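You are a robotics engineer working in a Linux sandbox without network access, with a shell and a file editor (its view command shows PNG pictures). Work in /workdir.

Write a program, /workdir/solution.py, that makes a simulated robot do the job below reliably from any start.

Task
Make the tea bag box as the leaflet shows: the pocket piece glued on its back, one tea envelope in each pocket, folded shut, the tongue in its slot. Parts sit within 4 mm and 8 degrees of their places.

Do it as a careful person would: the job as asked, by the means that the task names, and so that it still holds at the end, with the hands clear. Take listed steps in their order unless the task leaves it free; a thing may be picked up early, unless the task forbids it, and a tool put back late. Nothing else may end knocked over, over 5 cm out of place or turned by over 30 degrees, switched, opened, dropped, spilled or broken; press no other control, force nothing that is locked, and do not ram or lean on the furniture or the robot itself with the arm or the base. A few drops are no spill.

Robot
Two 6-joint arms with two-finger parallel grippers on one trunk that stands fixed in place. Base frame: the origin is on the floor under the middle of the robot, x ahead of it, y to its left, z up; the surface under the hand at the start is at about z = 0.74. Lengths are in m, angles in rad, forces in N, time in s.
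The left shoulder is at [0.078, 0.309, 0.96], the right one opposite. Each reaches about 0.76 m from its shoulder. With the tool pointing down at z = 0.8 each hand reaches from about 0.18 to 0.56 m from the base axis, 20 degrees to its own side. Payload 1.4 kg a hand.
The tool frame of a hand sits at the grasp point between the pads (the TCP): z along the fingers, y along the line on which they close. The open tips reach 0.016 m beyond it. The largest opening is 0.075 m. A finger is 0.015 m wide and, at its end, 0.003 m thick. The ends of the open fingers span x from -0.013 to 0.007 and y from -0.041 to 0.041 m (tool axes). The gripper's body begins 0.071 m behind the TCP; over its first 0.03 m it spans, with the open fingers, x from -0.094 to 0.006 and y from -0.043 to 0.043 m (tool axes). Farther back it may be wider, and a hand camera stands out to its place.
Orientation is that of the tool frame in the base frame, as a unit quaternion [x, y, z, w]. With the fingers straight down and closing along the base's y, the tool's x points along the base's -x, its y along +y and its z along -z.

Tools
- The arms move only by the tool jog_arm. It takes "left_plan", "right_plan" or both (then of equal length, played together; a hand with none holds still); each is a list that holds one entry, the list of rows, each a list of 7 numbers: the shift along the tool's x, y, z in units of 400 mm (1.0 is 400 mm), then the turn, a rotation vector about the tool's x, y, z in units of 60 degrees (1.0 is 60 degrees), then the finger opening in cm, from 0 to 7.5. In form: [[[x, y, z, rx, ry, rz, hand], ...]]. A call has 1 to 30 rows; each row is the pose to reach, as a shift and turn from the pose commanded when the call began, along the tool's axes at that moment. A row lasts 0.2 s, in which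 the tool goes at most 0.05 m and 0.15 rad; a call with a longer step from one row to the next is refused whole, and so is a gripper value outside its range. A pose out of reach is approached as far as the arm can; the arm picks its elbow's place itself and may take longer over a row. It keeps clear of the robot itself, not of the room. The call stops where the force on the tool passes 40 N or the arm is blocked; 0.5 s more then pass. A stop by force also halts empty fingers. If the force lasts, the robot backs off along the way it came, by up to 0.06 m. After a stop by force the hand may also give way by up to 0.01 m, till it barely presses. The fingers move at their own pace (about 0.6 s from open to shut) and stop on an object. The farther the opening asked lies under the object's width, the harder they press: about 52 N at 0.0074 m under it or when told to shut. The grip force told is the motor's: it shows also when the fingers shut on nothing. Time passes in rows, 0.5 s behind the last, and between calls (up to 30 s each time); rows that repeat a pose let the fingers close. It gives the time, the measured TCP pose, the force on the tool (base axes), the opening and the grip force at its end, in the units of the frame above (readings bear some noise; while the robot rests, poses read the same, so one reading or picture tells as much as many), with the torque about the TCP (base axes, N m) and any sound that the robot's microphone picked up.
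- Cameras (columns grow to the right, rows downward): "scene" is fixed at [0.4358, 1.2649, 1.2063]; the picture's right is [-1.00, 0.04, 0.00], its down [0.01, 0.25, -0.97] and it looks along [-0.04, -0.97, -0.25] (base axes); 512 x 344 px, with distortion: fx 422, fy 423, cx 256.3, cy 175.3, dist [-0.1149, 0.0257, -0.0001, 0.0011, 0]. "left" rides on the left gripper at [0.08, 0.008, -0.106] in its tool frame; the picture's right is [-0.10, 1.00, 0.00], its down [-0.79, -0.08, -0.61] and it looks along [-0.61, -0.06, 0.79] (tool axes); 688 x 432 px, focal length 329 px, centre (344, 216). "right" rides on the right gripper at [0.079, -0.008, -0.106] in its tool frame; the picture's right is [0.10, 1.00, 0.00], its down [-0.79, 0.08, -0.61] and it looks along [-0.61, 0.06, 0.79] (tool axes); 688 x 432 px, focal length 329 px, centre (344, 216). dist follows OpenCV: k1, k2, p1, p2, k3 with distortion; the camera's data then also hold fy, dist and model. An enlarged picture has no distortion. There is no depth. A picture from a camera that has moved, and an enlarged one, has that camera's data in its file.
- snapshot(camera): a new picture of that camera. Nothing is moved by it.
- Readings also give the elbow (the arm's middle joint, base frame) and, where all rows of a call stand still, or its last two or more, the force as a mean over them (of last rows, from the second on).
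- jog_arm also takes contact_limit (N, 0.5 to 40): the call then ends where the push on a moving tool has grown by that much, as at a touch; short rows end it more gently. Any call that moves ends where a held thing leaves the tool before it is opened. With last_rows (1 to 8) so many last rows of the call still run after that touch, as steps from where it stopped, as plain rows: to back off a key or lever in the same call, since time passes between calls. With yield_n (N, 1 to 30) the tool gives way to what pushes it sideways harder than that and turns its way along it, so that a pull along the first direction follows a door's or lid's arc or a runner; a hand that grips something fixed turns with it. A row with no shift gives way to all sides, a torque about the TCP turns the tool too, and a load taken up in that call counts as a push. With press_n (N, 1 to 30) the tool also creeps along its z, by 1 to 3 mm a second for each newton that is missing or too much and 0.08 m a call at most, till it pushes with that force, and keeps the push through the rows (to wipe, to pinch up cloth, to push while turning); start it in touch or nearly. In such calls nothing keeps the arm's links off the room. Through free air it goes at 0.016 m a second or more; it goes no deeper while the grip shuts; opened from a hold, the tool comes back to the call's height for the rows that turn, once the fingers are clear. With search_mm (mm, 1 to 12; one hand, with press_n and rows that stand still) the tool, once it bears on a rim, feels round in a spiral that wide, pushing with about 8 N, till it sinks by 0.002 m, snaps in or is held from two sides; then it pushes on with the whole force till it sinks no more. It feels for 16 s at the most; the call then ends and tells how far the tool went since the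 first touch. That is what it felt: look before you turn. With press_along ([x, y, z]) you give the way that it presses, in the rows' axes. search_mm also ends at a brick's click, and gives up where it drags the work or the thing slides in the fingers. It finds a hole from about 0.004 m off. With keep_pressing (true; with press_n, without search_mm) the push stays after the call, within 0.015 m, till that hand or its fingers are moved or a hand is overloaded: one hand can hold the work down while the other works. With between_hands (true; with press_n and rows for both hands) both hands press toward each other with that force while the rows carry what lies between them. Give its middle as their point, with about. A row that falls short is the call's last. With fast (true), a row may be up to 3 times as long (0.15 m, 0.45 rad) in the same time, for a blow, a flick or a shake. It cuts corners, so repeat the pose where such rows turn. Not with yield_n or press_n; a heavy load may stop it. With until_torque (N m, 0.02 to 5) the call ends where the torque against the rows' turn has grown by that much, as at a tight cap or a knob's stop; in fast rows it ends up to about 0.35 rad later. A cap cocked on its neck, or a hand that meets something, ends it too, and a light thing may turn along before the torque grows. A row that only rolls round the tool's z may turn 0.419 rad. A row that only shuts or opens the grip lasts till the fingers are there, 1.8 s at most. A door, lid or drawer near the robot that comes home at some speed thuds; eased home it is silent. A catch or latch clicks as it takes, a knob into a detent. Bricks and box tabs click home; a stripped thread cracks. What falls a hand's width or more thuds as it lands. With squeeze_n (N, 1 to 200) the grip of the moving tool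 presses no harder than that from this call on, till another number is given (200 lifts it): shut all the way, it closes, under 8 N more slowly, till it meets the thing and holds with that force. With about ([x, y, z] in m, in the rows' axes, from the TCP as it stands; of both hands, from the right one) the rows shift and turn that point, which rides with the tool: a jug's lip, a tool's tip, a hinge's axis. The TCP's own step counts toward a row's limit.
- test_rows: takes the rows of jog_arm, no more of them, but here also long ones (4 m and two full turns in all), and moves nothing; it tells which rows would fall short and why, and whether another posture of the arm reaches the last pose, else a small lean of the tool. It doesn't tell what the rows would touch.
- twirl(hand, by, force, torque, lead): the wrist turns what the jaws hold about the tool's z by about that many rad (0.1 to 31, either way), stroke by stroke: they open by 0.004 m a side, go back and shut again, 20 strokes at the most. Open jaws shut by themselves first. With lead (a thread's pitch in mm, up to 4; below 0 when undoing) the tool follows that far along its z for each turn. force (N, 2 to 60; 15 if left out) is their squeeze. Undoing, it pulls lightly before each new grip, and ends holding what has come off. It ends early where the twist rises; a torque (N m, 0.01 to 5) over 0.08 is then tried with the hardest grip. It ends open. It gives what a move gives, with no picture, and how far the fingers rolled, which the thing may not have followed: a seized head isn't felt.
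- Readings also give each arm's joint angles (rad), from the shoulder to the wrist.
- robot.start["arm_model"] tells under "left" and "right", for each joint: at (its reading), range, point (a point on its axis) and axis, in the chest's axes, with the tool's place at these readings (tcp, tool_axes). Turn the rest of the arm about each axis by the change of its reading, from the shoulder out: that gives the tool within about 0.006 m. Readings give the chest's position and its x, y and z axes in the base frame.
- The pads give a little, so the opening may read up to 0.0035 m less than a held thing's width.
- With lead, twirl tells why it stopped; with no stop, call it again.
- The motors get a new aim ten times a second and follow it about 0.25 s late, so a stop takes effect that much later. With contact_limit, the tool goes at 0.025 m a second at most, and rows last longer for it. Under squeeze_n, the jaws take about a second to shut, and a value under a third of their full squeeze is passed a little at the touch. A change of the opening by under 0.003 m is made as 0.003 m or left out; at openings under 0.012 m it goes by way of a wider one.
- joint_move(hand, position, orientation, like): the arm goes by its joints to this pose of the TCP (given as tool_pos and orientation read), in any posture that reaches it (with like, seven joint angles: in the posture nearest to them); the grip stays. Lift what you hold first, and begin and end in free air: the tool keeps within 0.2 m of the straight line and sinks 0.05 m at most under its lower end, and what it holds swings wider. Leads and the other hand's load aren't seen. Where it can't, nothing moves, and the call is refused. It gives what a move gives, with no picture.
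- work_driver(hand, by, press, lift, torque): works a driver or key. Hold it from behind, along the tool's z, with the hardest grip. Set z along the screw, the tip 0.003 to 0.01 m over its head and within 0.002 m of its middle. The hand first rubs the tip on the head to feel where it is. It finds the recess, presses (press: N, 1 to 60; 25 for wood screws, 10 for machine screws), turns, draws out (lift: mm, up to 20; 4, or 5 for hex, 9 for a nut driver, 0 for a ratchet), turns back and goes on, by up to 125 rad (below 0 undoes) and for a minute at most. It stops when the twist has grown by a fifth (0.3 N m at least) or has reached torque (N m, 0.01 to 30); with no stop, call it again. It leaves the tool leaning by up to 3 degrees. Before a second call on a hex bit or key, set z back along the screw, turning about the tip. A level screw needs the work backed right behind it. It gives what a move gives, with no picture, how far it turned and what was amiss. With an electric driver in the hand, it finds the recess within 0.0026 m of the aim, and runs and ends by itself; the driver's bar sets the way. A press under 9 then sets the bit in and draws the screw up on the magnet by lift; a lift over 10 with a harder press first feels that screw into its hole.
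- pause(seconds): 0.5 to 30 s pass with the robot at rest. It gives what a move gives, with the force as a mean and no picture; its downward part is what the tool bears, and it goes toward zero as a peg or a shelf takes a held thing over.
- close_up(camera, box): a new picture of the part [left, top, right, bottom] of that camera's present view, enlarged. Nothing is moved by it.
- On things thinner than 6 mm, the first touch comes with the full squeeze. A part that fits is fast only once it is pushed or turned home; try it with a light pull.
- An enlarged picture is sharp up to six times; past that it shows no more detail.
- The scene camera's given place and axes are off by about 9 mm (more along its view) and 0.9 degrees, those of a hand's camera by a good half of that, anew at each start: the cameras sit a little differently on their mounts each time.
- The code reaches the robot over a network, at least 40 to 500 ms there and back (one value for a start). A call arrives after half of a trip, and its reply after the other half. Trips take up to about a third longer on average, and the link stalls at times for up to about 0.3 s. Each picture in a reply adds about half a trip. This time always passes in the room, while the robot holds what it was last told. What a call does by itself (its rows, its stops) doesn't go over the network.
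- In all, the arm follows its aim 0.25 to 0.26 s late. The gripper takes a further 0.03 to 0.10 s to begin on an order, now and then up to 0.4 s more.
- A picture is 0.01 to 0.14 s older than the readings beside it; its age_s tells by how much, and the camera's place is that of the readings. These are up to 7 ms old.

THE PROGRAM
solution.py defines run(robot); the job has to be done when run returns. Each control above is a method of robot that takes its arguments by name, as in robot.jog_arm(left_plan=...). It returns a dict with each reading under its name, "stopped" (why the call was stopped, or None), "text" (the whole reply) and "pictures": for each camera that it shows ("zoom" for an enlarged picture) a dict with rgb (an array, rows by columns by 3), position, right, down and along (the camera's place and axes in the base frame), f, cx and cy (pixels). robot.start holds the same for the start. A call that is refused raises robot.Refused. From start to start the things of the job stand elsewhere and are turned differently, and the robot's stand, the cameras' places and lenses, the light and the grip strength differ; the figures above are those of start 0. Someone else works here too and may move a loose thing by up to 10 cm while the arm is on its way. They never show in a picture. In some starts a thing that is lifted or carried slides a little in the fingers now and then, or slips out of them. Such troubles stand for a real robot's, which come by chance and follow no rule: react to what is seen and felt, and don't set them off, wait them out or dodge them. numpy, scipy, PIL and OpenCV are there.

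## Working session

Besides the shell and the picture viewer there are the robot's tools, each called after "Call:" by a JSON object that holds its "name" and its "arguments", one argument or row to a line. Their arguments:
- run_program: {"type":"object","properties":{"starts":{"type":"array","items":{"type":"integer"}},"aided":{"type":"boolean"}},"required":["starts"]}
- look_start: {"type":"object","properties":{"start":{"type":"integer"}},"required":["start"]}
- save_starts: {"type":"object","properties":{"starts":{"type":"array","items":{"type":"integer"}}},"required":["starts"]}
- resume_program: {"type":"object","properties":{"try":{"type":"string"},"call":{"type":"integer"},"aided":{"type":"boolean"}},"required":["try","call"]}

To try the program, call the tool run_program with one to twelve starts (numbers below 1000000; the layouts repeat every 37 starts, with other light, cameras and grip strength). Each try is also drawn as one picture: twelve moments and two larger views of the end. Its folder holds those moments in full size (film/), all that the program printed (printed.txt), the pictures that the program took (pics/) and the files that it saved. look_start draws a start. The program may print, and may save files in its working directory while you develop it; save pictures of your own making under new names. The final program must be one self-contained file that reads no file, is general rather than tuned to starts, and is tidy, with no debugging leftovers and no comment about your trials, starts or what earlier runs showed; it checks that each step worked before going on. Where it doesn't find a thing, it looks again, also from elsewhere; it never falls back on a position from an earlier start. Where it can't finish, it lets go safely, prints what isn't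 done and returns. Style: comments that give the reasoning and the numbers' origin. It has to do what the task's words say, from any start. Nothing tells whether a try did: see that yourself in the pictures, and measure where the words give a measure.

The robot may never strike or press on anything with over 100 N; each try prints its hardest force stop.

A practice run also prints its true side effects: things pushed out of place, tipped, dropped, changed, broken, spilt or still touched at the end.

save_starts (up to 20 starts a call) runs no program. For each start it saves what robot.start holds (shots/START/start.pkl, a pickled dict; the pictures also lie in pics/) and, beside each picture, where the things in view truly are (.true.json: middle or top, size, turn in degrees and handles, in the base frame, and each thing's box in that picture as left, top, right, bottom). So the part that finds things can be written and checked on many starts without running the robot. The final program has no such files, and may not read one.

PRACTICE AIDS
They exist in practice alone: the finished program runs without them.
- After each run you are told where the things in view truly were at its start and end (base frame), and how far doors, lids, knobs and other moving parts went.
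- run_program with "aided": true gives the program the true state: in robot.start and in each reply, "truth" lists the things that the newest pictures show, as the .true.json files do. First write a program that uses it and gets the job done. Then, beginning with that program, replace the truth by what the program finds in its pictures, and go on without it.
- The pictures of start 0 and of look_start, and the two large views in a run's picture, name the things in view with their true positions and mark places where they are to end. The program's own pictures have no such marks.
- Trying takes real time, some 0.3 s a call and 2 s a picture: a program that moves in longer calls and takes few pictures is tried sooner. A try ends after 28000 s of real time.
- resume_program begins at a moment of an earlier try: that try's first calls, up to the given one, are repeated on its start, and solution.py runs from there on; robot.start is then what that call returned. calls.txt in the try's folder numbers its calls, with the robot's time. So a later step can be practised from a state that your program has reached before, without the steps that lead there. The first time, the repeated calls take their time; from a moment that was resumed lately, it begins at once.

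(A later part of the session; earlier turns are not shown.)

```bash
cd /workdir && ls && wc -l src/*.py && cat src/a_geom.py src/b_shapes.py
```

```text
build.py
dev0.py
devkit.py
dry.py
exp
kin.py
m1.py
m2.py
mont.py
pics
runs
shots
solution.py
src
start0
t1.py
t10.py
t11.py
t12.py
t13.py
t14.py
t15.py
t16.py
t17.py
t2.py
t3.py
t4.py
t5.py
t6.py
t7.py
t8.py
t9.py
vis0.py
  136 src/a_geom.py
  113 src/b_shapes.py
  256 src/c_eyes.py
  195 src/d_arm.py
   98 src/e_room.py
  310 src/f_survey.py
  147 src/g_handle.py
  117 src/h_glue.py
 1372 total
import time

import cv2
import numpy as np
from scipy.ndimage import gaussian_filter1d, map_coordinates
from scipy.optimize import least_squares
from scipy.spatial.transform import Rotation

MM = 0.001
X, Y, Z = np.eye(3)


def vec(*mm):
    """A vector in metres from millimetres."""
    return np.array(mm, float) * MM


def unit(v):
    return np.asarray(v, float) / np.linalg.norm(v)


def turn(v):
    """The rotation matrix of a rotation vector (Rodrigues)."""
    return cv2.Rodrigues(np.asarray(v, float))[0]


def about(axis, degrees):
    return turn(unit(axis) * np.radians(degrees))


def rotvec(R):
    return Rotation.from_matrix(R).as_rotvec()


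def wrap(degrees):
    return (degrees + 180.0) % 360.0 - 180.0


def heading(v):
    return np.degrees(np.arctan2(v[1], v[0]))


class Pose:
    """A rigid placement. pose @ pose chains them, pose @ points maps points."""

    def __init__(self, p=(0, 0, 0), R=None):
        self.p = np.array(p, float)
        self.R = np.eye(3) if R is None else np.array(R, float)

    def __matmul__(self, other):
        if isinstance(other, Pose):
            return Pose(self.R @ other.p + self.p, self.R @ other.R)
        return np.asarray(other) @ self.R.T + self.p

    def inv(self):
        return Pose(-self.R.T @ self.p, self.R.T)

    def shifted(self, d):
        return Pose(self.p + d, self.R)

    def nudged(self, x):
        """Shifted by x[:3] and turned by x[3:] about its own origin, both in the outer axes."""
        return Pose(self.p + x[:3], turn(x[3:6]) @ self.R)

    def minus(self, other):
        return np.r_[self.p - other.p, rotvec(self.R @ other.R.T)]

    @property
    def yaw(self):
        return heading(self.R[:, 0])

    def __repr__(self):
        return f"({np.round(self.p / MM, 1)} mm, {np.round(np.degrees(rotvec(self.R)), 1)} deg)"


def pointing(yaw, pitch=0.0, roll=0.0):
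    """Tool axes: fingers down and the camera behind them for one who faces along yaw; pitch
    swings the fingertips forward, roll swings them to the left."""
    return about(Z, yaw) @ about(Y, -pitch) @ about(X, roll) @ np.diag([-1.0, 1.0, -1.0])


class Chain:
    """An arm's kinematics, from robot.start["arm_model"]. The third of its seven joints is fixed."""
    MOVING = [0, 1, 3, 4, 5, 6]

    def __init__(self, start, hand):
        model = start["arm_model"][hand]
        chest = Pose(start["chest position"], np.array(start["chest axes"]).T)
        self.at = np.array(model["at"])[self.MOVING]
        self.limits = np.array(model["range"])[self.MOVING]
        self.points = chest @ np.array(model["point"])[self.MOVING]
        self.axes = np.array([unit(chest.R @ model["axis"][j]) for j in self.MOVING])
        u, _, vt = np.linalg.svd(np.array(model["tool_axes"]).T)
        self.tool = chest @ Pose(model["tcp"], u @ vt)
        # With the elbow and the wrist's yaw at a right angle and all else at zero, the upper arm
        # stands up and the hand points ahead: the link lengths for the inverse are read off there.
        tool, points, axes = self.forward([0, 0, np.pi / 2, 0, np.pi / 2, 0], True)
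        self.base = points[0]
        self.signs = np.sign([axes[0, 2], axes[4, 2], axes[5, 0]])
        wrist = np.array([points[4, 0], self.base[1], points[3, 2]])
        self.wrist_in_tool = tool.inv() @ wrist
        self.shoulder = np.array([points[1, 0] - self.base[0], points[1, 2]])
        self.upper = points[2, 2] - points[1, 2]
        fore = points[3] - points[2]
        self.fore, self.fore_bend = np.hypot(fore[0], fore[2]), np.arctan2(fore[2], fore[0])
        self.hand = wrist[0] - points[3, 0]

    def forward(self, q, with_joints=False):
        link, points, axes = Pose(), [], []
        for point, axis, angle in zip(self.points, self.axes, np.asarray(q) - self.at):
            points.append(link @ point)
            axes.append(link.R @ axis)
            R = turn(axis * angle)
            link = link @ Pose(point - R @ point, R)
        tool = link @ self.tool
        return (tool, np.array(points), np.array(axes)) if with_joints else tool

    def inverse(self, pose):
        """Joint angles (elbow up) and the least room that is left to a joint's limit or to the
        stretched arm, in rad; below zero the pose is out of reach."""
        wrist = pose @ self.wrist_in_tool - self.base
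        swing = np.arctan2(wrist[1], wrist[0])
        R = turn(Z * -swing) @ pose.R
        dip, yaw = np.arctan2(-R[2, 2], R[0, 2]), np.arcsin(np.clip(R[1, 2], -1, 1))
        rest = (turn(Y * dip) @ turn(Z * yaw)).T @ R
        roll = np.arctan2(rest[2, 1], rest[1, 1])
        ahead = np.hypot(wrist[0], wrist[1]) - self.hand * np.cos(dip) - self.shoulder[0]
        up = wrist[2] + self.base[2] + self.hand * np.sin(dip) - self.shoulder[1]
        cos = (ahead ** 2 + up ** 2 - self.upper ** 2 - self.fore ** 2) / (2 * self.upper * self.fore)
        bend = np.arccos(np.clip(cos, -1, 1))
        lean = np.arctan2(ahead, up) - np.arctan2(self.fore * np.sin(bend), self.upper + self.fore * np.cos(bend))
        elbow = bend + self.fore_bend
        q = np.array([swing * self.signs[0], lean, elbow, dip + np.pi / 2 - lean - elbow,
                      np.pi / 2 + yaw * self.signs[1], roll * self.signs[2]])
        stretch = bend - 0.25 if cos < 1 else -0.25 - (cos - 1) * 3
        return q, min(np.min(q - self.limits[:, 0]), np.min(self.limits[:, 1] - q), stretch)


# ------------------------------------------------------------------------------------------------
# The things of the job. All sizes are in mm, measured on the parts with the hand cameras.
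#
# The box's frame lies on the inside of the back panel, in its middle: u (x) runs along the blank
# toward the front panel, v (y) across it, w (z) up. The pocket piece has the same frame when it is
# in its place. An envelope's frame is in its middle, with x toward the edge that goes in first.
# ------------------------------------------------------------------------------------------------
TABLE = 0.74
CARD = 1.5
LEDGES = ((-7.5, 0.8), (-7.5, 10.1), (-1.5, 19.0))    # u where each pocket's floor begins, w of it
MOUTHS = (-7.5, -1.5, 4.7)                            # u where each pocket's roof begins
ORDER = ("green", "yellow", "purple")                 # the leaflet's steps 3 to 5, lowest pocket first


class Shape:
    """A thing as a set of flat faces; points are in metres."""

    def __init__(self, faces):
        self.points = np.concatenate(faces) * MM
        self.faces = np.split(np.arange(len(self.points)), np.cumsum([len(f) for f in faces])[:-1])
        self.edges = np.concatenate([np.c_[f, np.roll(f, -1)] for f in self.faces])


def prism(outline, low, high):
    """The faces of a plane outline drawn up from one height to another."""
    a, b = (np.c_[outline, np.full(len(outline), h)] for h in (low, high))
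    return [a, b] + [np.array([a[i - 1], a[i], b[i], b[i - 1]]) for i in range(len(a))]


def oblong(u0, u1, v):
    return np.array([(u0, -v), (u1, -v), (u1, v), (u0, v)], float)


def piece_faces():
    """A plate, two pleated side walls, the end wall and three dividers with stepped mouths."""
    faces = prism(oblong(-44.5, 44.5, 39), 0, 0.8)
    pleats = [(34.5 if i % 2 else 31.5, 1.2 + 4.35 * i) for i in range(9)]
    for side in (1, -1):
        for (v0, w0), (v1, w1) in zip(pleats, pleats[1:]):
            faces.append([(-29.4, side * v0, w0), (44, side * v0, w0), (44, side * v1, w1), (-29.4, side * v1, w1)])
    faces.append([(44.3, -33, 0.8), (44.3, 33, 0.8), (44.3, 33, 36), (44.3, -33, 36)])
    return faces + [np.c_[oblong(u, 44, 32), np.full(4, w)] for u, w in zip(MOUTHS, (9.7, 18.6, 27.4))]


def round_faces(profile, sides=20):
    """A turned body from its (radius, height) profile."""
    ring = np.array([(np.cos(a), np.sin(a)) for a in np.arange(sides) * 2 * np.pi / sides])
    rings = [np.c_[ring * r, np.full(sides, h)] for r, h in profile]
    return [rings[0], rings[-1]] + [np.array([a[i - 1], a[i], b[i], b[i - 1]])
                                    for a, b in zip(rings, rings[1:]) for i in range(sides)]


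# The blank's creases: u of each and the way (+u or -u) in which its wing runs on.
BOTTOM, FRONT, TOP, FLAP, TONGUE = range(5)
CREASES = ((46, 1), (84, 1), (-46, -1), (-86, -1), (-116, -1))
FRONT_END, TONGUE_END, SLOT = 173, -124, 145.5
FLAT, SHUT = np.zeros(5), np.full(5, 90.0)
PANELS = (oblong(-46, 46, 40), oblong(46, 84, 40), oblong(84, FRONT_END, 40), oblong(-86, -46, 40),
          np.array([(-86, -40), (-86, 40), (-110, 40), (-116, 34), (-116, -34), (-110, -40)], float),
          np.array([(-116, -13.5), (-116, 13.5), (-121, 13.5), (-124, 10.5), (-124, -10.5), (-121, -13.5)]))


def panel_frames(angles):
    """For the back and the panel behind each crease: where a point of the flat blank goes to."""
    frames = [Pose()]
    for k, ((u, way), angle) in enumerate(zip(CREASES, angles)):
        axis, R = vec(u, 0, -CARD / 2), about(Y, -way * angle)
        frames.append(frames[0 if k in (BOTTOM, TOP) else -1] @ Pose(axis - R @ axis, R))
    return frames


class Box(Shape):
    """The blank, with or without the pocket piece; folded() gives its points at some angles."""

    def __init__(self, with_piece):
        parts = [prism(panel, -CARD, 0) for panel in PANELS]
        if with_piece:
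            parts[0] += piece_faces()
        super().__init__(sum(parts, []))
        self.panel = np.concatenate([np.full(sum(map(len, part)), k) for k, part in enumerate(parts)])

    def folded(self, angles):
        points = self.points.copy()
        for k, frame in enumerate(panel_frames(angles)):
            points[self.panel == k] = frame @ self.points[self.panel == k]
        return points


BLANK, BOX = Box(False), Box(True)
PIECE = Shape(piece_faces())
# An envelope is 68 x 56 x 5 with rounded edges: two slabs stand for the rounding.
ENVELOPE = Shape(prism(oblong(-34, 34, 28), -1, 1) + prism(oblong(-33, 33, 27), -2.5, 2.5))
RACKED = Shape(prism(oblong(-34, 16, 28), -1, 1) + prism(oblong(-33, 16, 27), -2.5, 2.5))   # above the rack's bars
BOARD = Shape(prism(oblong(-150, 150, 60), 0, 8))
# The bottle's frame is at its nozzle; the holder hides all under 30 mm.
HOLSTERED = Shape(round_faces([(15, 32), (15, 102), (13, 106), (9, 108)]))
BOTTLE = Shape(round_faces([(1.2, 0), (3, 12), (7, 13), (7, 19), (12, 23), (15, 31), (15, 102), (13, 106), (9, 108)]))


def finger_points(side, opening):
    """Corners of a finger in the tool's frame: a plate that thickens and widens away from its tip."""
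    return np.array([(x, side * (opening / MM / 2 + y), z) for x, z, thick in
                     ((7, 16, 3), (-13, 16, 3), (7, -24, 13), (7, -56, 24), (-94, -56, 24))
                     for y in (0, thick)]) * MM


HAND_BODY = np.array([(x, y, z) for x in (-94, 10) for y in (-50, 50) for z in (-54, -101)]) * MM
TIP = vec(-3, 0, 16)            # the middle of the fingers' ends,
TOE, HEEL = vec(7, 0, 16), vec(-13, 0, 16)      # their corner on the camera's side, and the other
# The corner of each fingertip that the hand's camera sees topmost, from the finger's inner face.
APEX = vec(5.0, 1.3, 16.0)
```

```bash
cd /workdir && cat src/c_eyes.py
```

```text
# ------------------------------------------------------------------------------------------------
# Seeing. Each thing is told from the table by a ratio of colours, which shadows and exposure leave
# alone, and is located by fitting its model's outline to the edges of that ratio.
# ------------------------------------------------------------------------------------------------
# A colour is the pair log(R/G), log(B/G), less the table's. Card lies near (0.14, 0.23) and up to
# (0.6, 0.1) in its own shade, the envelopes near (-0.6, -0.1), (0, -0.6) and (0.1, 0.7), and white
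# near (-0.3, 0.3). For each: weights that give 1 about halfway from the table, and bounds on the pair.
TINTS = {"card": ((3.7, 3.7), (-0.03, -1), (2, 0.45)), "green": ((-3.0, 0), (-2, -0.45), (0, 0.15)),
         "yellow": ((0, -3.3), (-0.3, -2), (0.2, 0)), "purple": ((0, 2.4), (-0.08, 0.47), (0.45, 2)),
         "white": ((-2.7, 2.7), (-2, 0.1), (-0.1, 1))}


class View:
    """A hand camera's picture with the joint readings and the finger opening that go with it."""

    def __init__(self, arm, picture):
        self.arm, self.q, self.opening = arm, arm.joints_in(picture), arm.width
        self.rgb = np.asarray(picture["rgb"])
        # Pixel centres are whole numbers here; the camera's data count from the picture's corner.
        self.f, self.centre = picture["f"], np.array([picture["cx"], picture["cy"]]) - 0.5
        self.hidden = np.zeros(self.rgb.shape[:2], np.uint8)
        for part in (finger_points(1, self.opening), finger_points(-1, self.opening), HAND_BODY):
            self.hide(part, arm.mount())
        self.hidden = cv2.dilate(self.hidden, np.ones((5, 5), np.uint8))
        smooth = cv2.GaussianBlur(self.rgb.astype(np.float32), (0, 0), 0.7) + 8
        pairs = np.log(smooth[..., ::2] / smooth[..., 1:2])
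        # The table is what lies near (0.28, -0.34); bright pictures are paler, so they are stretched.
        wood = pairs[(np.abs(pairs - (0.32, -0.36)) < (0.12, 0.15)).all(2) & (self.hidden == 0)]
        self.colours = pairs - (np.median(wood, 0) if len(wood) > 5000 else np.float32((0.28, -0.34)))
        # The same differences without the logarithm: where two colours blur, these mix evenly.
        self.linear = (np.exp(self.colours) - 1) * smooth[..., 1:2]
        self.colours *= 1 + np.clip(smooth[..., 1:2] - 125, 0, 60) / 100

    @property
    def camera(self):
        return self.arm.camera(self.q)

    def hide(self, points, camera=None):
        """Leave out what lies behind the convex body with these corners."""
        camera = camera or self.camera
        points = points[(camera.inv() @ points)[:, 2] > 0.005]
        if len(points) > 2:
            corners = np.clip(self.pixels(points, camera), -3000, 3000).astype(np.int32)
            cv2.fillConvexPoly(self.hidden, cv2.convexHull(corners), 1)

    def pixels(self, points, camera=None):
        d = (camera or self.camera).inv() @ points
        return self.centre + self.f * d[..., :2] / np.maximum(d[..., 2:], 0.002)

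    def rays(self, pixels):
        d = (np.asarray(pixels, float) - self.centre) / self.f
        return np.concatenate([d, np.ones_like(d[..., :1])], -1) @ self.camera.R.T

    def on_level(self, pixels, z):
        """Where the lines of sight through these pixels meet a height."""
        rays, eye = self.rays(pixels), self.camera.p
        return eye + rays * (z - eye[2]) / np.minimum(rays[..., 2:], -0.02)

    def tint(self, colour):
        return self.colours @ np.float32(TINTS[colour][0])

    def mask(self, colour):
        _, low, high = TINTS[colour]
        within = ((self.colours > low) & (self.colours < high)).all(2)
        return ((self.tint(colour) > 1) & within & (self.hidden == 0) & (self.rgb.max(2) > 25)).astype(np.uint8)

    def shown(self, points, camera=None):
        """The share of these points that the picture shows, or would show from another place."""
        return np.mean(sample(self.hidden, self.pixels(points, camera), 1) == 0)

    def silhouette(self, shape, points, camera=None, scale=1.0):
        corners = (np.clip(self.pixels(points, camera), -3000, 3000) + 0.5) * scale - 0.5
        corners = np.round(corners * 16).astype(np.int32)
        image = np.zeros([round(n * scale) for n in self.hidden.shape], np.uint8)
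        for face in shape.faces:
            cv2.fillConvexPoly(image, corners[face], 1, cv2.LINE_8, 4)
        return image

    def outline(self, shape, points, camera):
        """Samples of the model's outline, every 3 px: the edges' ends, the share of the way between
        them, the pixels and the outward normals."""
        ends = shape.edges[np.all((camera.inv() @ points)[shape.edges, 2] > 0.02, axis=1)]
        a, b = self.pixels(points, camera)[ends].transpose(1, 0, 2)
        length = np.linalg.norm(b - a, axis=1)
        counts = np.clip(np.round(length / 3), 0, 300).astype(int)
        which = np.repeat(np.arange(len(ends)), counts)
        share = (np.arange(len(which)) - np.repeat(np.cumsum(counts) - counts, counts) + 0.5) / counts[which]
        ends, normals = ends[which], (b - a)[which, ::-1] * (1, -1) / length[which, None]
        pixels = self.pixels(along(points, ends, share), camera)
        keep = sample(self.hidden, pixels, 1) == 0
        ends, share, pixels, normals = ends[keep], share[keep], pixels[keep], normals[keep]
        # Drawn three times as large, the silhouette tells to half a pixel which edges bound it.
        drawn = self.silhouette(shape, points, camera, 3.0)
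        left, right = (sample(drawn, (pixels + s * normals + 0.5) * 3 - 0.5, 1) for s in (0.5, -0.5))
        keep = np.nonzero(left != right)[0]
        keep = keep[np.unique(np.round(pixels[keep] / 2.5), axis=0, return_index=True)[1]]
        return ends[keep], share[keep], pixels[keep], normals[keep] * np.where(left[keep] > 0, -1, 1)[:, None]

    def edges(self, colour, pixels, normals, reach):
        """How far along each normal the colour falls off most steeply; nan where it doesn't."""
        steps = np.arange(-reach - 4, reach + 4.1, 0.5)
        line, rows = pixels[:, None] + steps[:, None] * normals[:, None], np.arange(len(pixels))
        fall, even = (-2 * gaussian_filter1d(map_coordinates(image, [line[..., 1], line[..., 0]], order=1, mode="nearest"),
                                             1.6, axis=1, order=1)
                      for image in (np.minimum(self.tint(colour), 2.2), self.linear @ np.float32(TINTS[colour][0])))
        fall[cv2.dilate(sample(self.hidden, line, 1), np.ones((1, 7), np.uint8)) > 0] = 0
        best = 8 + np.argmax((fall * (1 - 0.5 * (steps / (reach + 3)) ** 2))[:, 8:-8], axis=1)
        found = (fall[rows, best] > 0.15) & (fall[rows, best - 1] > 0) & (fall[rows, best + 1] > 0)
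        # In the ratios a dark thing seems a pixel smaller all round; the linear colours put that right.
        best += np.argmax(even[rows[:, None], best[:, None] + np.arange(-3, 4)], axis=1) - 3
        a, b, c = (even[rows, best + k] for k in (-1, 0, 1))
        return np.where(found, steps[best] + np.clip(0.25 * (a - c) / np.minimum(a - 2 * b + c, -1e-9), -0.5, 0.5), np.nan)

    def fingertips(self):
        """The pixels of the two fingers' apexes (left one first), or None: they are the topmost
        points of the dark fingers, within 22 px of where the camera's given place puts them."""
        red = cv2.resize(self.rgb[..., 0].astype(np.float32), None, fx=4, fy=4, interpolation=cv2.INTER_CUBIC)
        red, tips = cv2.GaussianBlur(red, (0, 0), 2), []
        for side in (-1, 1):
            guess = self.pixels(apex(side, self.opening), self.arm.mount())
            x0, y0 = np.round(4 * (guess - (34, 34))).astype(int)
            patch = red[y0:y0 + 4 * 80, x0:x0 + 4 * 68]
            dark, light = np.percentile(patch, 2), np.median(patch[:80])
            if light < 1.8 * dark:
                return None
            for _ in range(2):
                _, labels, stats, _ = cv2.connectedComponentsWithStats((patch < (dark + light) / 2).astype(np.uint8))
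                rooted = [k for k in np.unique(labels[-1]) if k]
                if not rooted:
                    return None
                rows, columns = np.nonzero(labels == max(rooted, key=lambda k: stats[k, cv2.CC_STAT_AREA]))
                top, middle = rows.min(), columns[rows < rows.min() + 6].mean()
                if top < 16:
                    return None
                # The second pass puts the threshold halfway to what is right beside the tip.
                light = np.median(patch[top - 16:top - 8, max(int(middle) - 8, 0):int(middle) + 8])
            tips.append((np.array([x0 + middle, y0 + top - 0.5]) + 0.5) / 4 - 0.5)
        return np.array(tips)


def apex(side, opening):
    return APEX * (1, side, 1) + Y * side * opening / 2


def along(points, ends, share):
    return points[ends[:, 0]] * (1 - share[:, None]) + points[ends[:, 1]] * share[:, None]


def sample(image, pixels, outside):
    """The image at the nearest pixels."""
    x, y = np.round(pixels).astype(int).T
    inside = (x >= 0) & (y >= 0) & (x < image.shape[1]) & (y < image.shape[0])
    values = np.where(inside, image[np.clip(y, 0, image.shape[0] - 1), np.clip(x, 0, image.shape[1] - 1)], outside)
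    return np.ascontiguousarray(values.T.astype(image.dtype))


def fit(sights, spread, reaches, extra=None, x=None):
    """Fit parameters x (zero at first, with these standard deviations) to outlines in pictures.
    sights lists (view, shape, colour, place), where place(x) gives the shape's points and the
    camera. Edges are sought within each reach (px) in turn. extra(x) may add more residuals.
    Returns x and, for each sight, the share of its outline that has an edge within 1.5 px."""
    spread = np.asarray(spread, float)
    x = np.zeros(len(spread)) if x is None else x
    for reach in reaches:
        matches, totals = [], []
        for view, shape, colour, place in sights:
            ends, share, pixels, normals = view.outline(shape, *place(x))
            offset = view.edges(colour, pixels, normals, reach) if len(ends) else np.zeros(0)
            ok = np.isfinite(offset)
            matches.append((ends[ok], share[ok], pixels[ok] + normals[ok] * offset[ok, None], normals[ok]))
            totals.append(len(ends))

        def misses(x):
            result = []
            for (view, _, _, place), (ends, share, found, normals) in zip(sights, matches):
                points, camera = place(x)
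                result.append(np.sum((view.pixels(along(points, ends, share), camera) - found) * normals, 1))
            return result

        def residuals(x):
            return np.concatenate(misses(x) + [x / spread] + ([extra(x)] if extra else []))

        count, r = sum(len(m[0]) for m in matches), residuals(x)
        slopes = np.array([(residuals(x + step) - r) * 100 for step in np.diag(spread / 100)]).T
        # Least squares on the linear model, reweighted so that stray edges lose their say.
        change, weights = np.zeros(len(x)), np.ones(len(r))
        for scale in np.geomspace(reach, max(0.5, reach / 8), 6):
            weights[:count] = 1 / np.sqrt(1 + ((r + slopes @ change)[:count] / scale) ** 2) / max(1, reach / 4)
            change = np.linalg.lstsq(slopes * weights[:, None], -r * weights, rcond=None)[0]
        x = x + change * spread
    return x, np.array([np.sum(np.abs(m) < 1.5) / max(total, 25) for m, total in zip(misses(x), totals)])


FINE, ROUGH = (5, 3, 2), (18, 12, 8, 5, 3, 2)
# What is left open for a thing on the table: the arm's own error in height and tilt is small.
ON_TABLE = (0.02, 0.02, 0.0008, 0.005, 0.005, 0.3)
ROUGHLY_ON_TABLE = (0.03, 0.03, 0.004, 0.02, 0.02, 0.3)


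def locate(views, shape, colour, pose, spread=ON_TABLE, reaches=ROUGH, points=None):
    """The pose of a rigid thing near the given one, and the share of its outline that fits."""
    points = shape.points if points is None else points
    sights = [(v, shape, colour, lambda x, camera=v.camera: (pose.nudged(x) @ points, camera)) for v in views]
    x, shares = fit(sights, spread, reaches)
    return pose.nudged(x), shares.max()


def locate_held(view, shape, colour, held, points):
    """The same for a thing in the view's own hand, in the tool's frame. Between the pads it can
    slide along x and z and turn about y; if it is not where it was, such changes are tried."""
    camera, best = view.arm.mount(), (0.0, held)
    for dx, dz, dr in [(0, 0, 0), (0, 0.012, 0), (0.012, 0, 0), (-0.012, 0, 0), (0, 0, 0.3), (0, 0, -0.3)]:
        start = Pose().nudged(np.array([dx, 0, dz, 0, dr, 0])) @ held
        x, shares = fit([(view, shape, colour, lambda x: (Pose().nudged(x) @ start @ points, camera))],
                        (0.005, 0.001, 0.005, 0.01, 0.1, 0.01), ROUGH)
        best = max(best, (shares[0], Pose().nudged(x) @ start), key=lambda entry: entry[0])
        if best[0] > 0.75:
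            break
    return best[1], best[0]


def search(view, shape, points, mask, stances, turns, allowed):
    """Candidates [(overlap, pose)], best first, for a thing that may be at any allowed place, in one
    of the stances (poses at the right height) and turned in any way. Each blob of the mask is
    compared with the model's silhouette, in a picture of a quarter the size."""
    camera, scale = view.camera, 0.25
    mask, hidden = (cv2.resize(m.astype(np.float32), None, fx=scale, fy=scale, interpolation=cv2.INTER_AREA) > 0.3
                    for m in (mask, view.hidden))
    count, labels = cv2.connectedComponents(cv2.morphologyEx(mask.astype(np.uint8), cv2.MORPH_CLOSE, np.ones((3, 3), np.uint8)))
    middle, found = (points.min(0) + points.max(0)) / 2, []

    def centre_of(region, z):
        rows, columns = np.nonzero(region)
        return view.on_level((np.array([columns.mean(), rows.mean()]) + 0.5) / scale - 0.5, z)

    for k in range(1, count):
        blob = np.zeros(mask.shape, np.uint8)       # filled, since labels and glue make holes in it
        cv2.fillConvexPoly(blob, cv2.convexHull(cv2.findNonZero((labels == k).astype(np.uint8))), 1)
        blob = (blob > 0) & ~hidden
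        for stance in stances if blob.sum() > 15 else []:
            z = (stance @ middle)[2]
            target = centre_of(blob, z)
            for angle in turns if allowed(target) else []:
                pose = Pose(R=about(Z, angle)) @ stance
                pose = pose.shifted(target - pose @ middle)
                for last in [False] * 4 + [True]:
                    drawn = (view.silhouette(shape, pose @ points, camera, scale) > 0) & ~hidden
                    if not drawn.any():
                        break
                    if last:
                        found.append((np.sum(drawn & (mask | blob)) / np.sum(drawn | blob), pose))
                    else:
                        pose = pose.shifted(target - centre_of(drawn, z))
    return sorted(found, key=lambda entry: -entry[0])
```

```bash
cd /workdir && cat src/d_arm.py src/e_room.py
```

```text
# ------------------------------------------------------------------------------------------------
# The arms. The readings come from the motors, so the true pose is modelled: an offset in each
# joint, a shift and tilt of the arm's foot, and a shift and turn of the camera on its mount.
# Bench.calibrate finds these numbers; all poses outside this class are true poses.
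# ------------------------------------------------------------------------------------------------
class Trouble(Exception):
    """A step has not worked, or cannot be done as things stand."""


ERROR_SPREAD = np.r_[0.01, [0.04] * 5, [0.008] * 3, [0.015] * 2, [0.005] * 3, [0.008] * 3]     # in that order; m, rad
# The joints give under the hand's weight, by so many rad for each metre of its lever (measured).
GIVE = np.array([0, 0.017, 0.014, 0.08, 0.09, 0])
# Balls (x, y, z, radius in mm, tool frame) that cover the hand's body, its motor and its camera.
HAND_BALLS = np.array([(x, y, -82, 27) for x in (-70, -44, -16) for y in (-26, 26)]
                      + [(-44, 0, z, 36) for z in (-115, -145, -175)]
                      + [(80, 0, -106, 25), (50, 0, -116, 14), (20, 0, -124, 14)]) * MM

FINGER_BALLS = np.array([(x, 0.8 * r, z, r) for x, z, r in (
    (-3, 11, 4), (-3, -5, 8), (-22, -8, 8), (-5, -30, 12), (-42, -30, 12), (-5, -50, 14), (-75, -52, 14))]) * MM


class Arm:
    def __init__(self, robot, hand):
        self.robot, self.hand, self.chain = robot, hand, Chain(robot.start, hand)
        self.error = np.zeros(len(ERROR_SPREAD))
        self.note(robot.start)
        self.given_mount = self.chain.forward(self.q).inv() @ self.camera_in(robot.start["pictures"][hand])
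        self.command = self.q           # the joint angles of the pose last commanded
        self.trim = np.zeros(6)         # what has to be commanded on top to arrive, in the joints
        self.goal = self.pose
        self.opening = 7.5 if self.width > 0.07 else 100 * self.width       # as commanded, cm
        self.load = np.zeros((0, 3))    # points of the held thing, in the tool's frame

    def note(self, reply):
        read = Pose(reply[self.hand + "_tool_pos"], Rotation.from_quat(reply[self.hand + "_orientation"]).as_matrix())
        self.q = self.chain.inverse(read)[0]
        self.width, self.squeeze = reply[self.hand + "_width"], reply[self.hand + "_gripper_force"]
        self.force = np.array(reply[self.hand + "_force"])

    @staticmethod
    def camera_in(picture):
        u, _, vt = np.linalg.svd(np.array([picture["right"], picture["down"], picture["along"]]).T)
        return Pose(picture["position"], u @ vt)

    def joints_in(self, picture):
        return self.chain.inverse(self.camera_in(picture) @ self.given_mount.inv())[0]

    def offsets(self, q, error):
        """True minus read joint angles."""
        tool, points, axes = self.chain.forward(q, True)
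        lever = tool @ vec(-35, 0, -95) - points
        return error[:6] + GIVE * (lever[:, 0] * axes[:, 1] - lever[:, 1] * axes[:, 0])

    def foot(self, error):
        R = turn(np.r_[error[9:11], 0])
        return Pose(self.chain.base - R @ self.chain.base + error[6:9], R)

    def tool(self, q, error=None):
        error = self.error if error is None else error
        return self.foot(error) @ self.chain.forward(q + self.offsets(q, error))

    def mount(self, error=None):
        return self.given_mount.nudged((self.error if error is None else error)[11:])

    def camera(self, q, error=None):
        return self.tool(q, error) @ self.mount(error)

    @property
    def pose(self):
        return self.tool(self.q)

    def joints_for(self, pose):
        """The readings at which the tool truly has this pose."""
        q, room = self.chain.inverse(self.foot(self.error).inv() @ pose)
        if room < -0.1 or self.room(pose) < -0.01:
            raise Trouble(f"the {self.hand} hand cannot reach {pose}")
        return q - self.offsets(q, self.error)

    def room(self, pose):
        """How far (rad) the pose is from the end of the arm's range, whichever way it is read."""
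        q, room = self.chain.inverse(self.foot(self.error).inv() @ pose)
        q = q - self.error[:6]
        return min(room, np.min(q - self.chain.limits[:, 0]), np.min(self.chain.limits[:, 1] - q))

    def balls(self, q, opening=None):
        """Balls (x, y, z, radius) at these joint angles: those of the hand's body and the forearm,
        and those of the fingers and their load."""
        tool, points, _ = self.chain.forward(q + self.error[:6], True)
        tool, points = self.foot(self.error) @ tool, self.foot(self.error) @ points
        half = (self.width if opening is None else opening) / 2
        fingers = np.r_[FINGER_BALLS + (0, half, 0, 0), (FINGER_BALLS + (0, half, 0, 0)) * (1, -1, 1, 1),
                        np.c_[self.load, np.zeros(len(self.load))]]
        links = [(*points[4], 0.042), (*points[3], 0.045)] + [
            (*(points[3] + (points[2] - points[3]) * s), 0.036) for s in (0.25, 0.5, 0.75, 1)]
        return np.r_[np.c_[tool @ HAND_BALLS[:, :3], HAND_BALLS[:, 3]], links], np.c_[tool @ fingers[:, :3], fingers[:, 3]]

    def bulk(self):
        return np.concatenate(self.balls(self.q))

    def play(self, path, **options):
        """Command these joint angles, one a row. False if the call was stopped."""
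        for first in range(0, len(path), 30):
            origin, part = self.chain.forward(self.command).inv(), path[first:first + 30]
            steps = [origin @ self.chain.forward(q) for q in part]
            rows = [[*map(float, step.p / 0.4), *map(float, rotvec(step.R) / np.radians(60)), float(self.opening)]
                    for step in steps]
            reply = self.robot.jog_arm(**{self.hand + "_plan": [rows]}, **options)
            self.note(reply)
            if reply["stopped"]:
                self.command, self.goal = self.q, self.pose
                return False
            self.command = part[-1]
        return True

    def through(self, joints, step=0.03, **options):
        """Pass through these joint readings, in rows of at most step and 0.12 rad (the limit is 0.15)."""
        path, low, high = [self.command], self.chain.limits[:, 0] + 0.005, self.chain.limits[:, 1] - 0.005
        for q in joints:
            a, b = path[-1], np.clip(q + self.trim, low, high)
            poses = [self.chain.forward(a + (b - a) * s) for s in np.linspace(0, 1, 6)]
            moves = np.array([n.minus(p) for p, n in zip(poses, poses[1:])]) * 5
            rows = int(max(np.linalg.norm(moves[:, :3], axis=1).max() / step,
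                           np.linalg.norm(moves[:, 3:], axis=1).max() / 0.12)) + 1
            path += [a + (b - a) * (i + 1) / rows for i in range(rows)]
        self.goal = self.tool(joints[-1])
        return self.play(path[1:], **options)

    def go(self, *poses, step=0.02, **options):
        """Straight lines from the last goal through these poses. False if the call was stopped."""
        joints, at = [], self.goal
        for pose in poses:
            d = pose.minus(at)
            count = int(max(np.linalg.norm(d[:3]) / step, np.linalg.norm(d[3:]) / 0.1) * 1.05) + 1
            joints += [self.joints_for(at.nudged(d * (i + 1) / count)) for i in range(count)]
            at = pose
        done = self.through(joints, step * 1.5, **options)
        if done:
            self.goal = poses[-1]
        return done

    def settle(self, within=0.0005, tries=5):
        """The joints' friction leaves the tool off its goal: add what is missing to the command."""
        goal = self.goal
        for _ in range(tries):
            miss = goal.minus(self.pose)
            if np.linalg.norm(miss[:3]) < within and np.linalg.norm(miss[3:]) < within * 20:
                break
            self.trim = np.clip(self.trim + 0.8 * (self.joints_for(goal) - self.q), -0.025, 0.025)
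            if not self.go(goal):
                break

    def creep(self, *poses, step=0.006):
        """Along straight lines in short calls, each of which makes up for the lag of the one before."""
        for pose in poses:
            start, d = self.goal, pose.minus(self.goal)
            count = int(max(np.linalg.norm(d[:3]) / step, np.linalg.norm(d[3:]) / (10 * step))) + 1
            for i in range(count):
                self.trim = np.clip(self.trim + 0.5 * (self.joints_for(self.goal) - self.q), -0.025, 0.025)
                if not self.go(start.nudged(d * (i + 1) / count), step=step / 2):
                    raise Trouble(f"the {self.hand} hand was stopped")

    def press(self, way, force, reach):
        """Step along a direction until the tool pushes with this force. Returns the push, or None if
        nothing is met. The force reading holds the joints' friction, so only its growth counts."""
        free = None
        for _ in range(round(reach / 0.0015)):
            self.go(self.goal.shifted(way * 0.0015))
            free = -self.force @ way if free is None else free
            if -self.force @ way - free > force:
                return -self.force @ way - free
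        return None

    def fingers(self, cm, **options):
        """Set the opening and wait until the fingers have stopped."""
        self.opening = cm
        for _ in range(8):
            before = self.width
            self.play([self.command] * 2, **options)
            if abs(self.width - cm / 100) < 0.0012 or (abs(self.width - before) < 0.0003 and self.squeeze > 1.5):
                break

    def rest(self):
        """The arm creeps on for a second or so after a move: wait until it stands."""
        for _ in range(6):
            before = self.q
            self.note(self.robot.pause(seconds=0.5))
            if np.abs(self.q - before).max() < 0.002:
                break

    def look(self):
        """A picture; it is older than its readings, so the arm has to be at rest."""
        self.rest()
        return View(self, self.robot.snapshot(camera=self.hand)["pictures"][self.hand])


# ------------------------------------------------------------------------------------------------
# The room. The robot does not keep clear of it by itself, so each thing is kept as a block.
# ------------------------------------------------------------------------------------------------
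def block(pose, points):
    """The block round some points of a frame: (pose of its middle, half sizes)."""
    low, high = np.min(points, 0), np.max(points, 0)
    return pose @ Pose((low + high) / 2), (high - low) / 2


def first_good(options, ease, what):
    """The first option with an ease of 1, or else the best."""
    best = (0.15, None)
    for option in options:
        best = max(best, (ease(option), option), key=lambda entry: entry[0])
        if best[0] >= 1:
            break
    note("  ease", what, best[0])  # DEV
    if best[1] is None:
        raise Trouble(f"no room to {what}")
    return best[1]


class Room:
    def __init__(self, arms):
        self.arms = arms
        # The plate that the arms stand on, as the cameras show it.
        self.blocks = {"plate": block(Pose(), [(-0.3, -0.45, 0.7), (0.16, 0.45, 0.87)])}

    def gap(self, balls, without=(), beside=None):
        """The least distance from these balls to the table, the blocks and another set of balls."""
        gaps = [] if "table" in without else [balls[:, 2] - TABLE - balls[:, 3]]
        for name, (pose, half) in self.blocks.items():
            if name not in without:
                out = np.abs(pose.inv() @ balls[:, :3]) - half
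                gaps.append(np.linalg.norm(np.maximum(out, 0), axis=1) + np.minimum(out.max(1), 0) - balls[:, 3])
        if beside is not None:
            apart = np.linalg.norm(balls[:, None, :3] - beside[:, :3], axis=2) - beside[:, 3]
            gaps.append(apart.min(1) - balls[:, 3])
        return np.min(gaps)

    def other(self, arm):
        return self.arms["left" if arm.hand == "right" else "right"]

    def ease(self, arm, poses, near=(), opening=None, beside=None):
        """How comfortably the arm takes all these poses: 1 stands for 0.1 rad left in every joint
        and 15 mm round the hand, and below 0 a pose is out of reach or touches something. The
        fingers and their load may come close to the things named in near."""
        least = np.inf
        for pose in poses:
            least = min(least, arm.room(pose) / 0.1)
            if least <= 0:
                return least
        for pose in poses:
            body, fingers = arm.balls(arm.joints_for(pose), opening)
            least = min(least, self.gap(body, (), beside) / 0.015, self.gap(fingers, near, beside) / 0.015)
            if least <= 0:
                break
        return least

    def travel(self, arm, pose, step=0.035):
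        """Take the arm by its joints to a pose; it rises at either end as far as it must to keep clear."""
        other = self.other(arm)
        beside, ends = other.bulk(), (arm.joints_for(arm.goal), arm.joints_for(pose))
        opening = max(arm.width, arm.opening / 100)

        def gap(q):
            return self.gap(np.concatenate(arm.balls(q, opening)), beside=beside)

        def raised(q, height):
            """Straight up, and as far back toward the arm's base as its reach asks for."""
            at = arm.tool(q)
            for back in (0, 0.03, 0.06, 0.1, 0.15, 0.2):
                above = at.shifted(Z * height + unit((arm.chain.base - at.p) * (1, 1, 0)) * back)
                if arm.room(above) > 0.02:
                    return [arm.joints_for(above)]
            return [np.clip(q - np.array([0, 3, 0, 0, 0, 0]) * height, *arm.chain.limits.T)]

        wanted, best = min(0.02, gap(ends[0]) - 0.002, gap(ends[1]) - 0.002), (-np.inf, None)
        heights = (0, 0.03, 0.07, 0.12, 0.18)
        for up, down in sorted(((a, b) for a in heights for b in heights), key=sum):
            way = [ends[0], *(raised(ends[0], up) if up else []), *(raised(ends[1], down) if down else []), ends[1]]
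            path = [a + (b - a) * s for a, b in zip(way, way[1:])
                    for s in np.linspace(0, 1, int(np.abs(b - a).max() / 0.06) + 3)]
            # Away from the ends a full 20 mm is asked for, since things may not be quite where they seem.
            tips = np.array([arm.chain.forward(q).p for q in path])
            away = np.minimum(*(np.linalg.norm(tips - tips[k], axis=1) for k in (0, -1)))
            spare = min(gap(q) - min(0.02, wanted + max(0, d - 0.02) / 4) for q, d in zip(path, away))
            best = max(best, (spare, way), key=lambda entry: entry[0])
            if spare >= 0:
                break
        if best[0] < -0.012:
            raise Trouble(f"no clear way for the {arm.hand} hand")
        arm.trim = np.zeros(6)
        if not arm.through(best[1][1:], step):
            raise Trouble(f"the {arm.hand} hand was stopped on its way")
        arm.goal = pose
```

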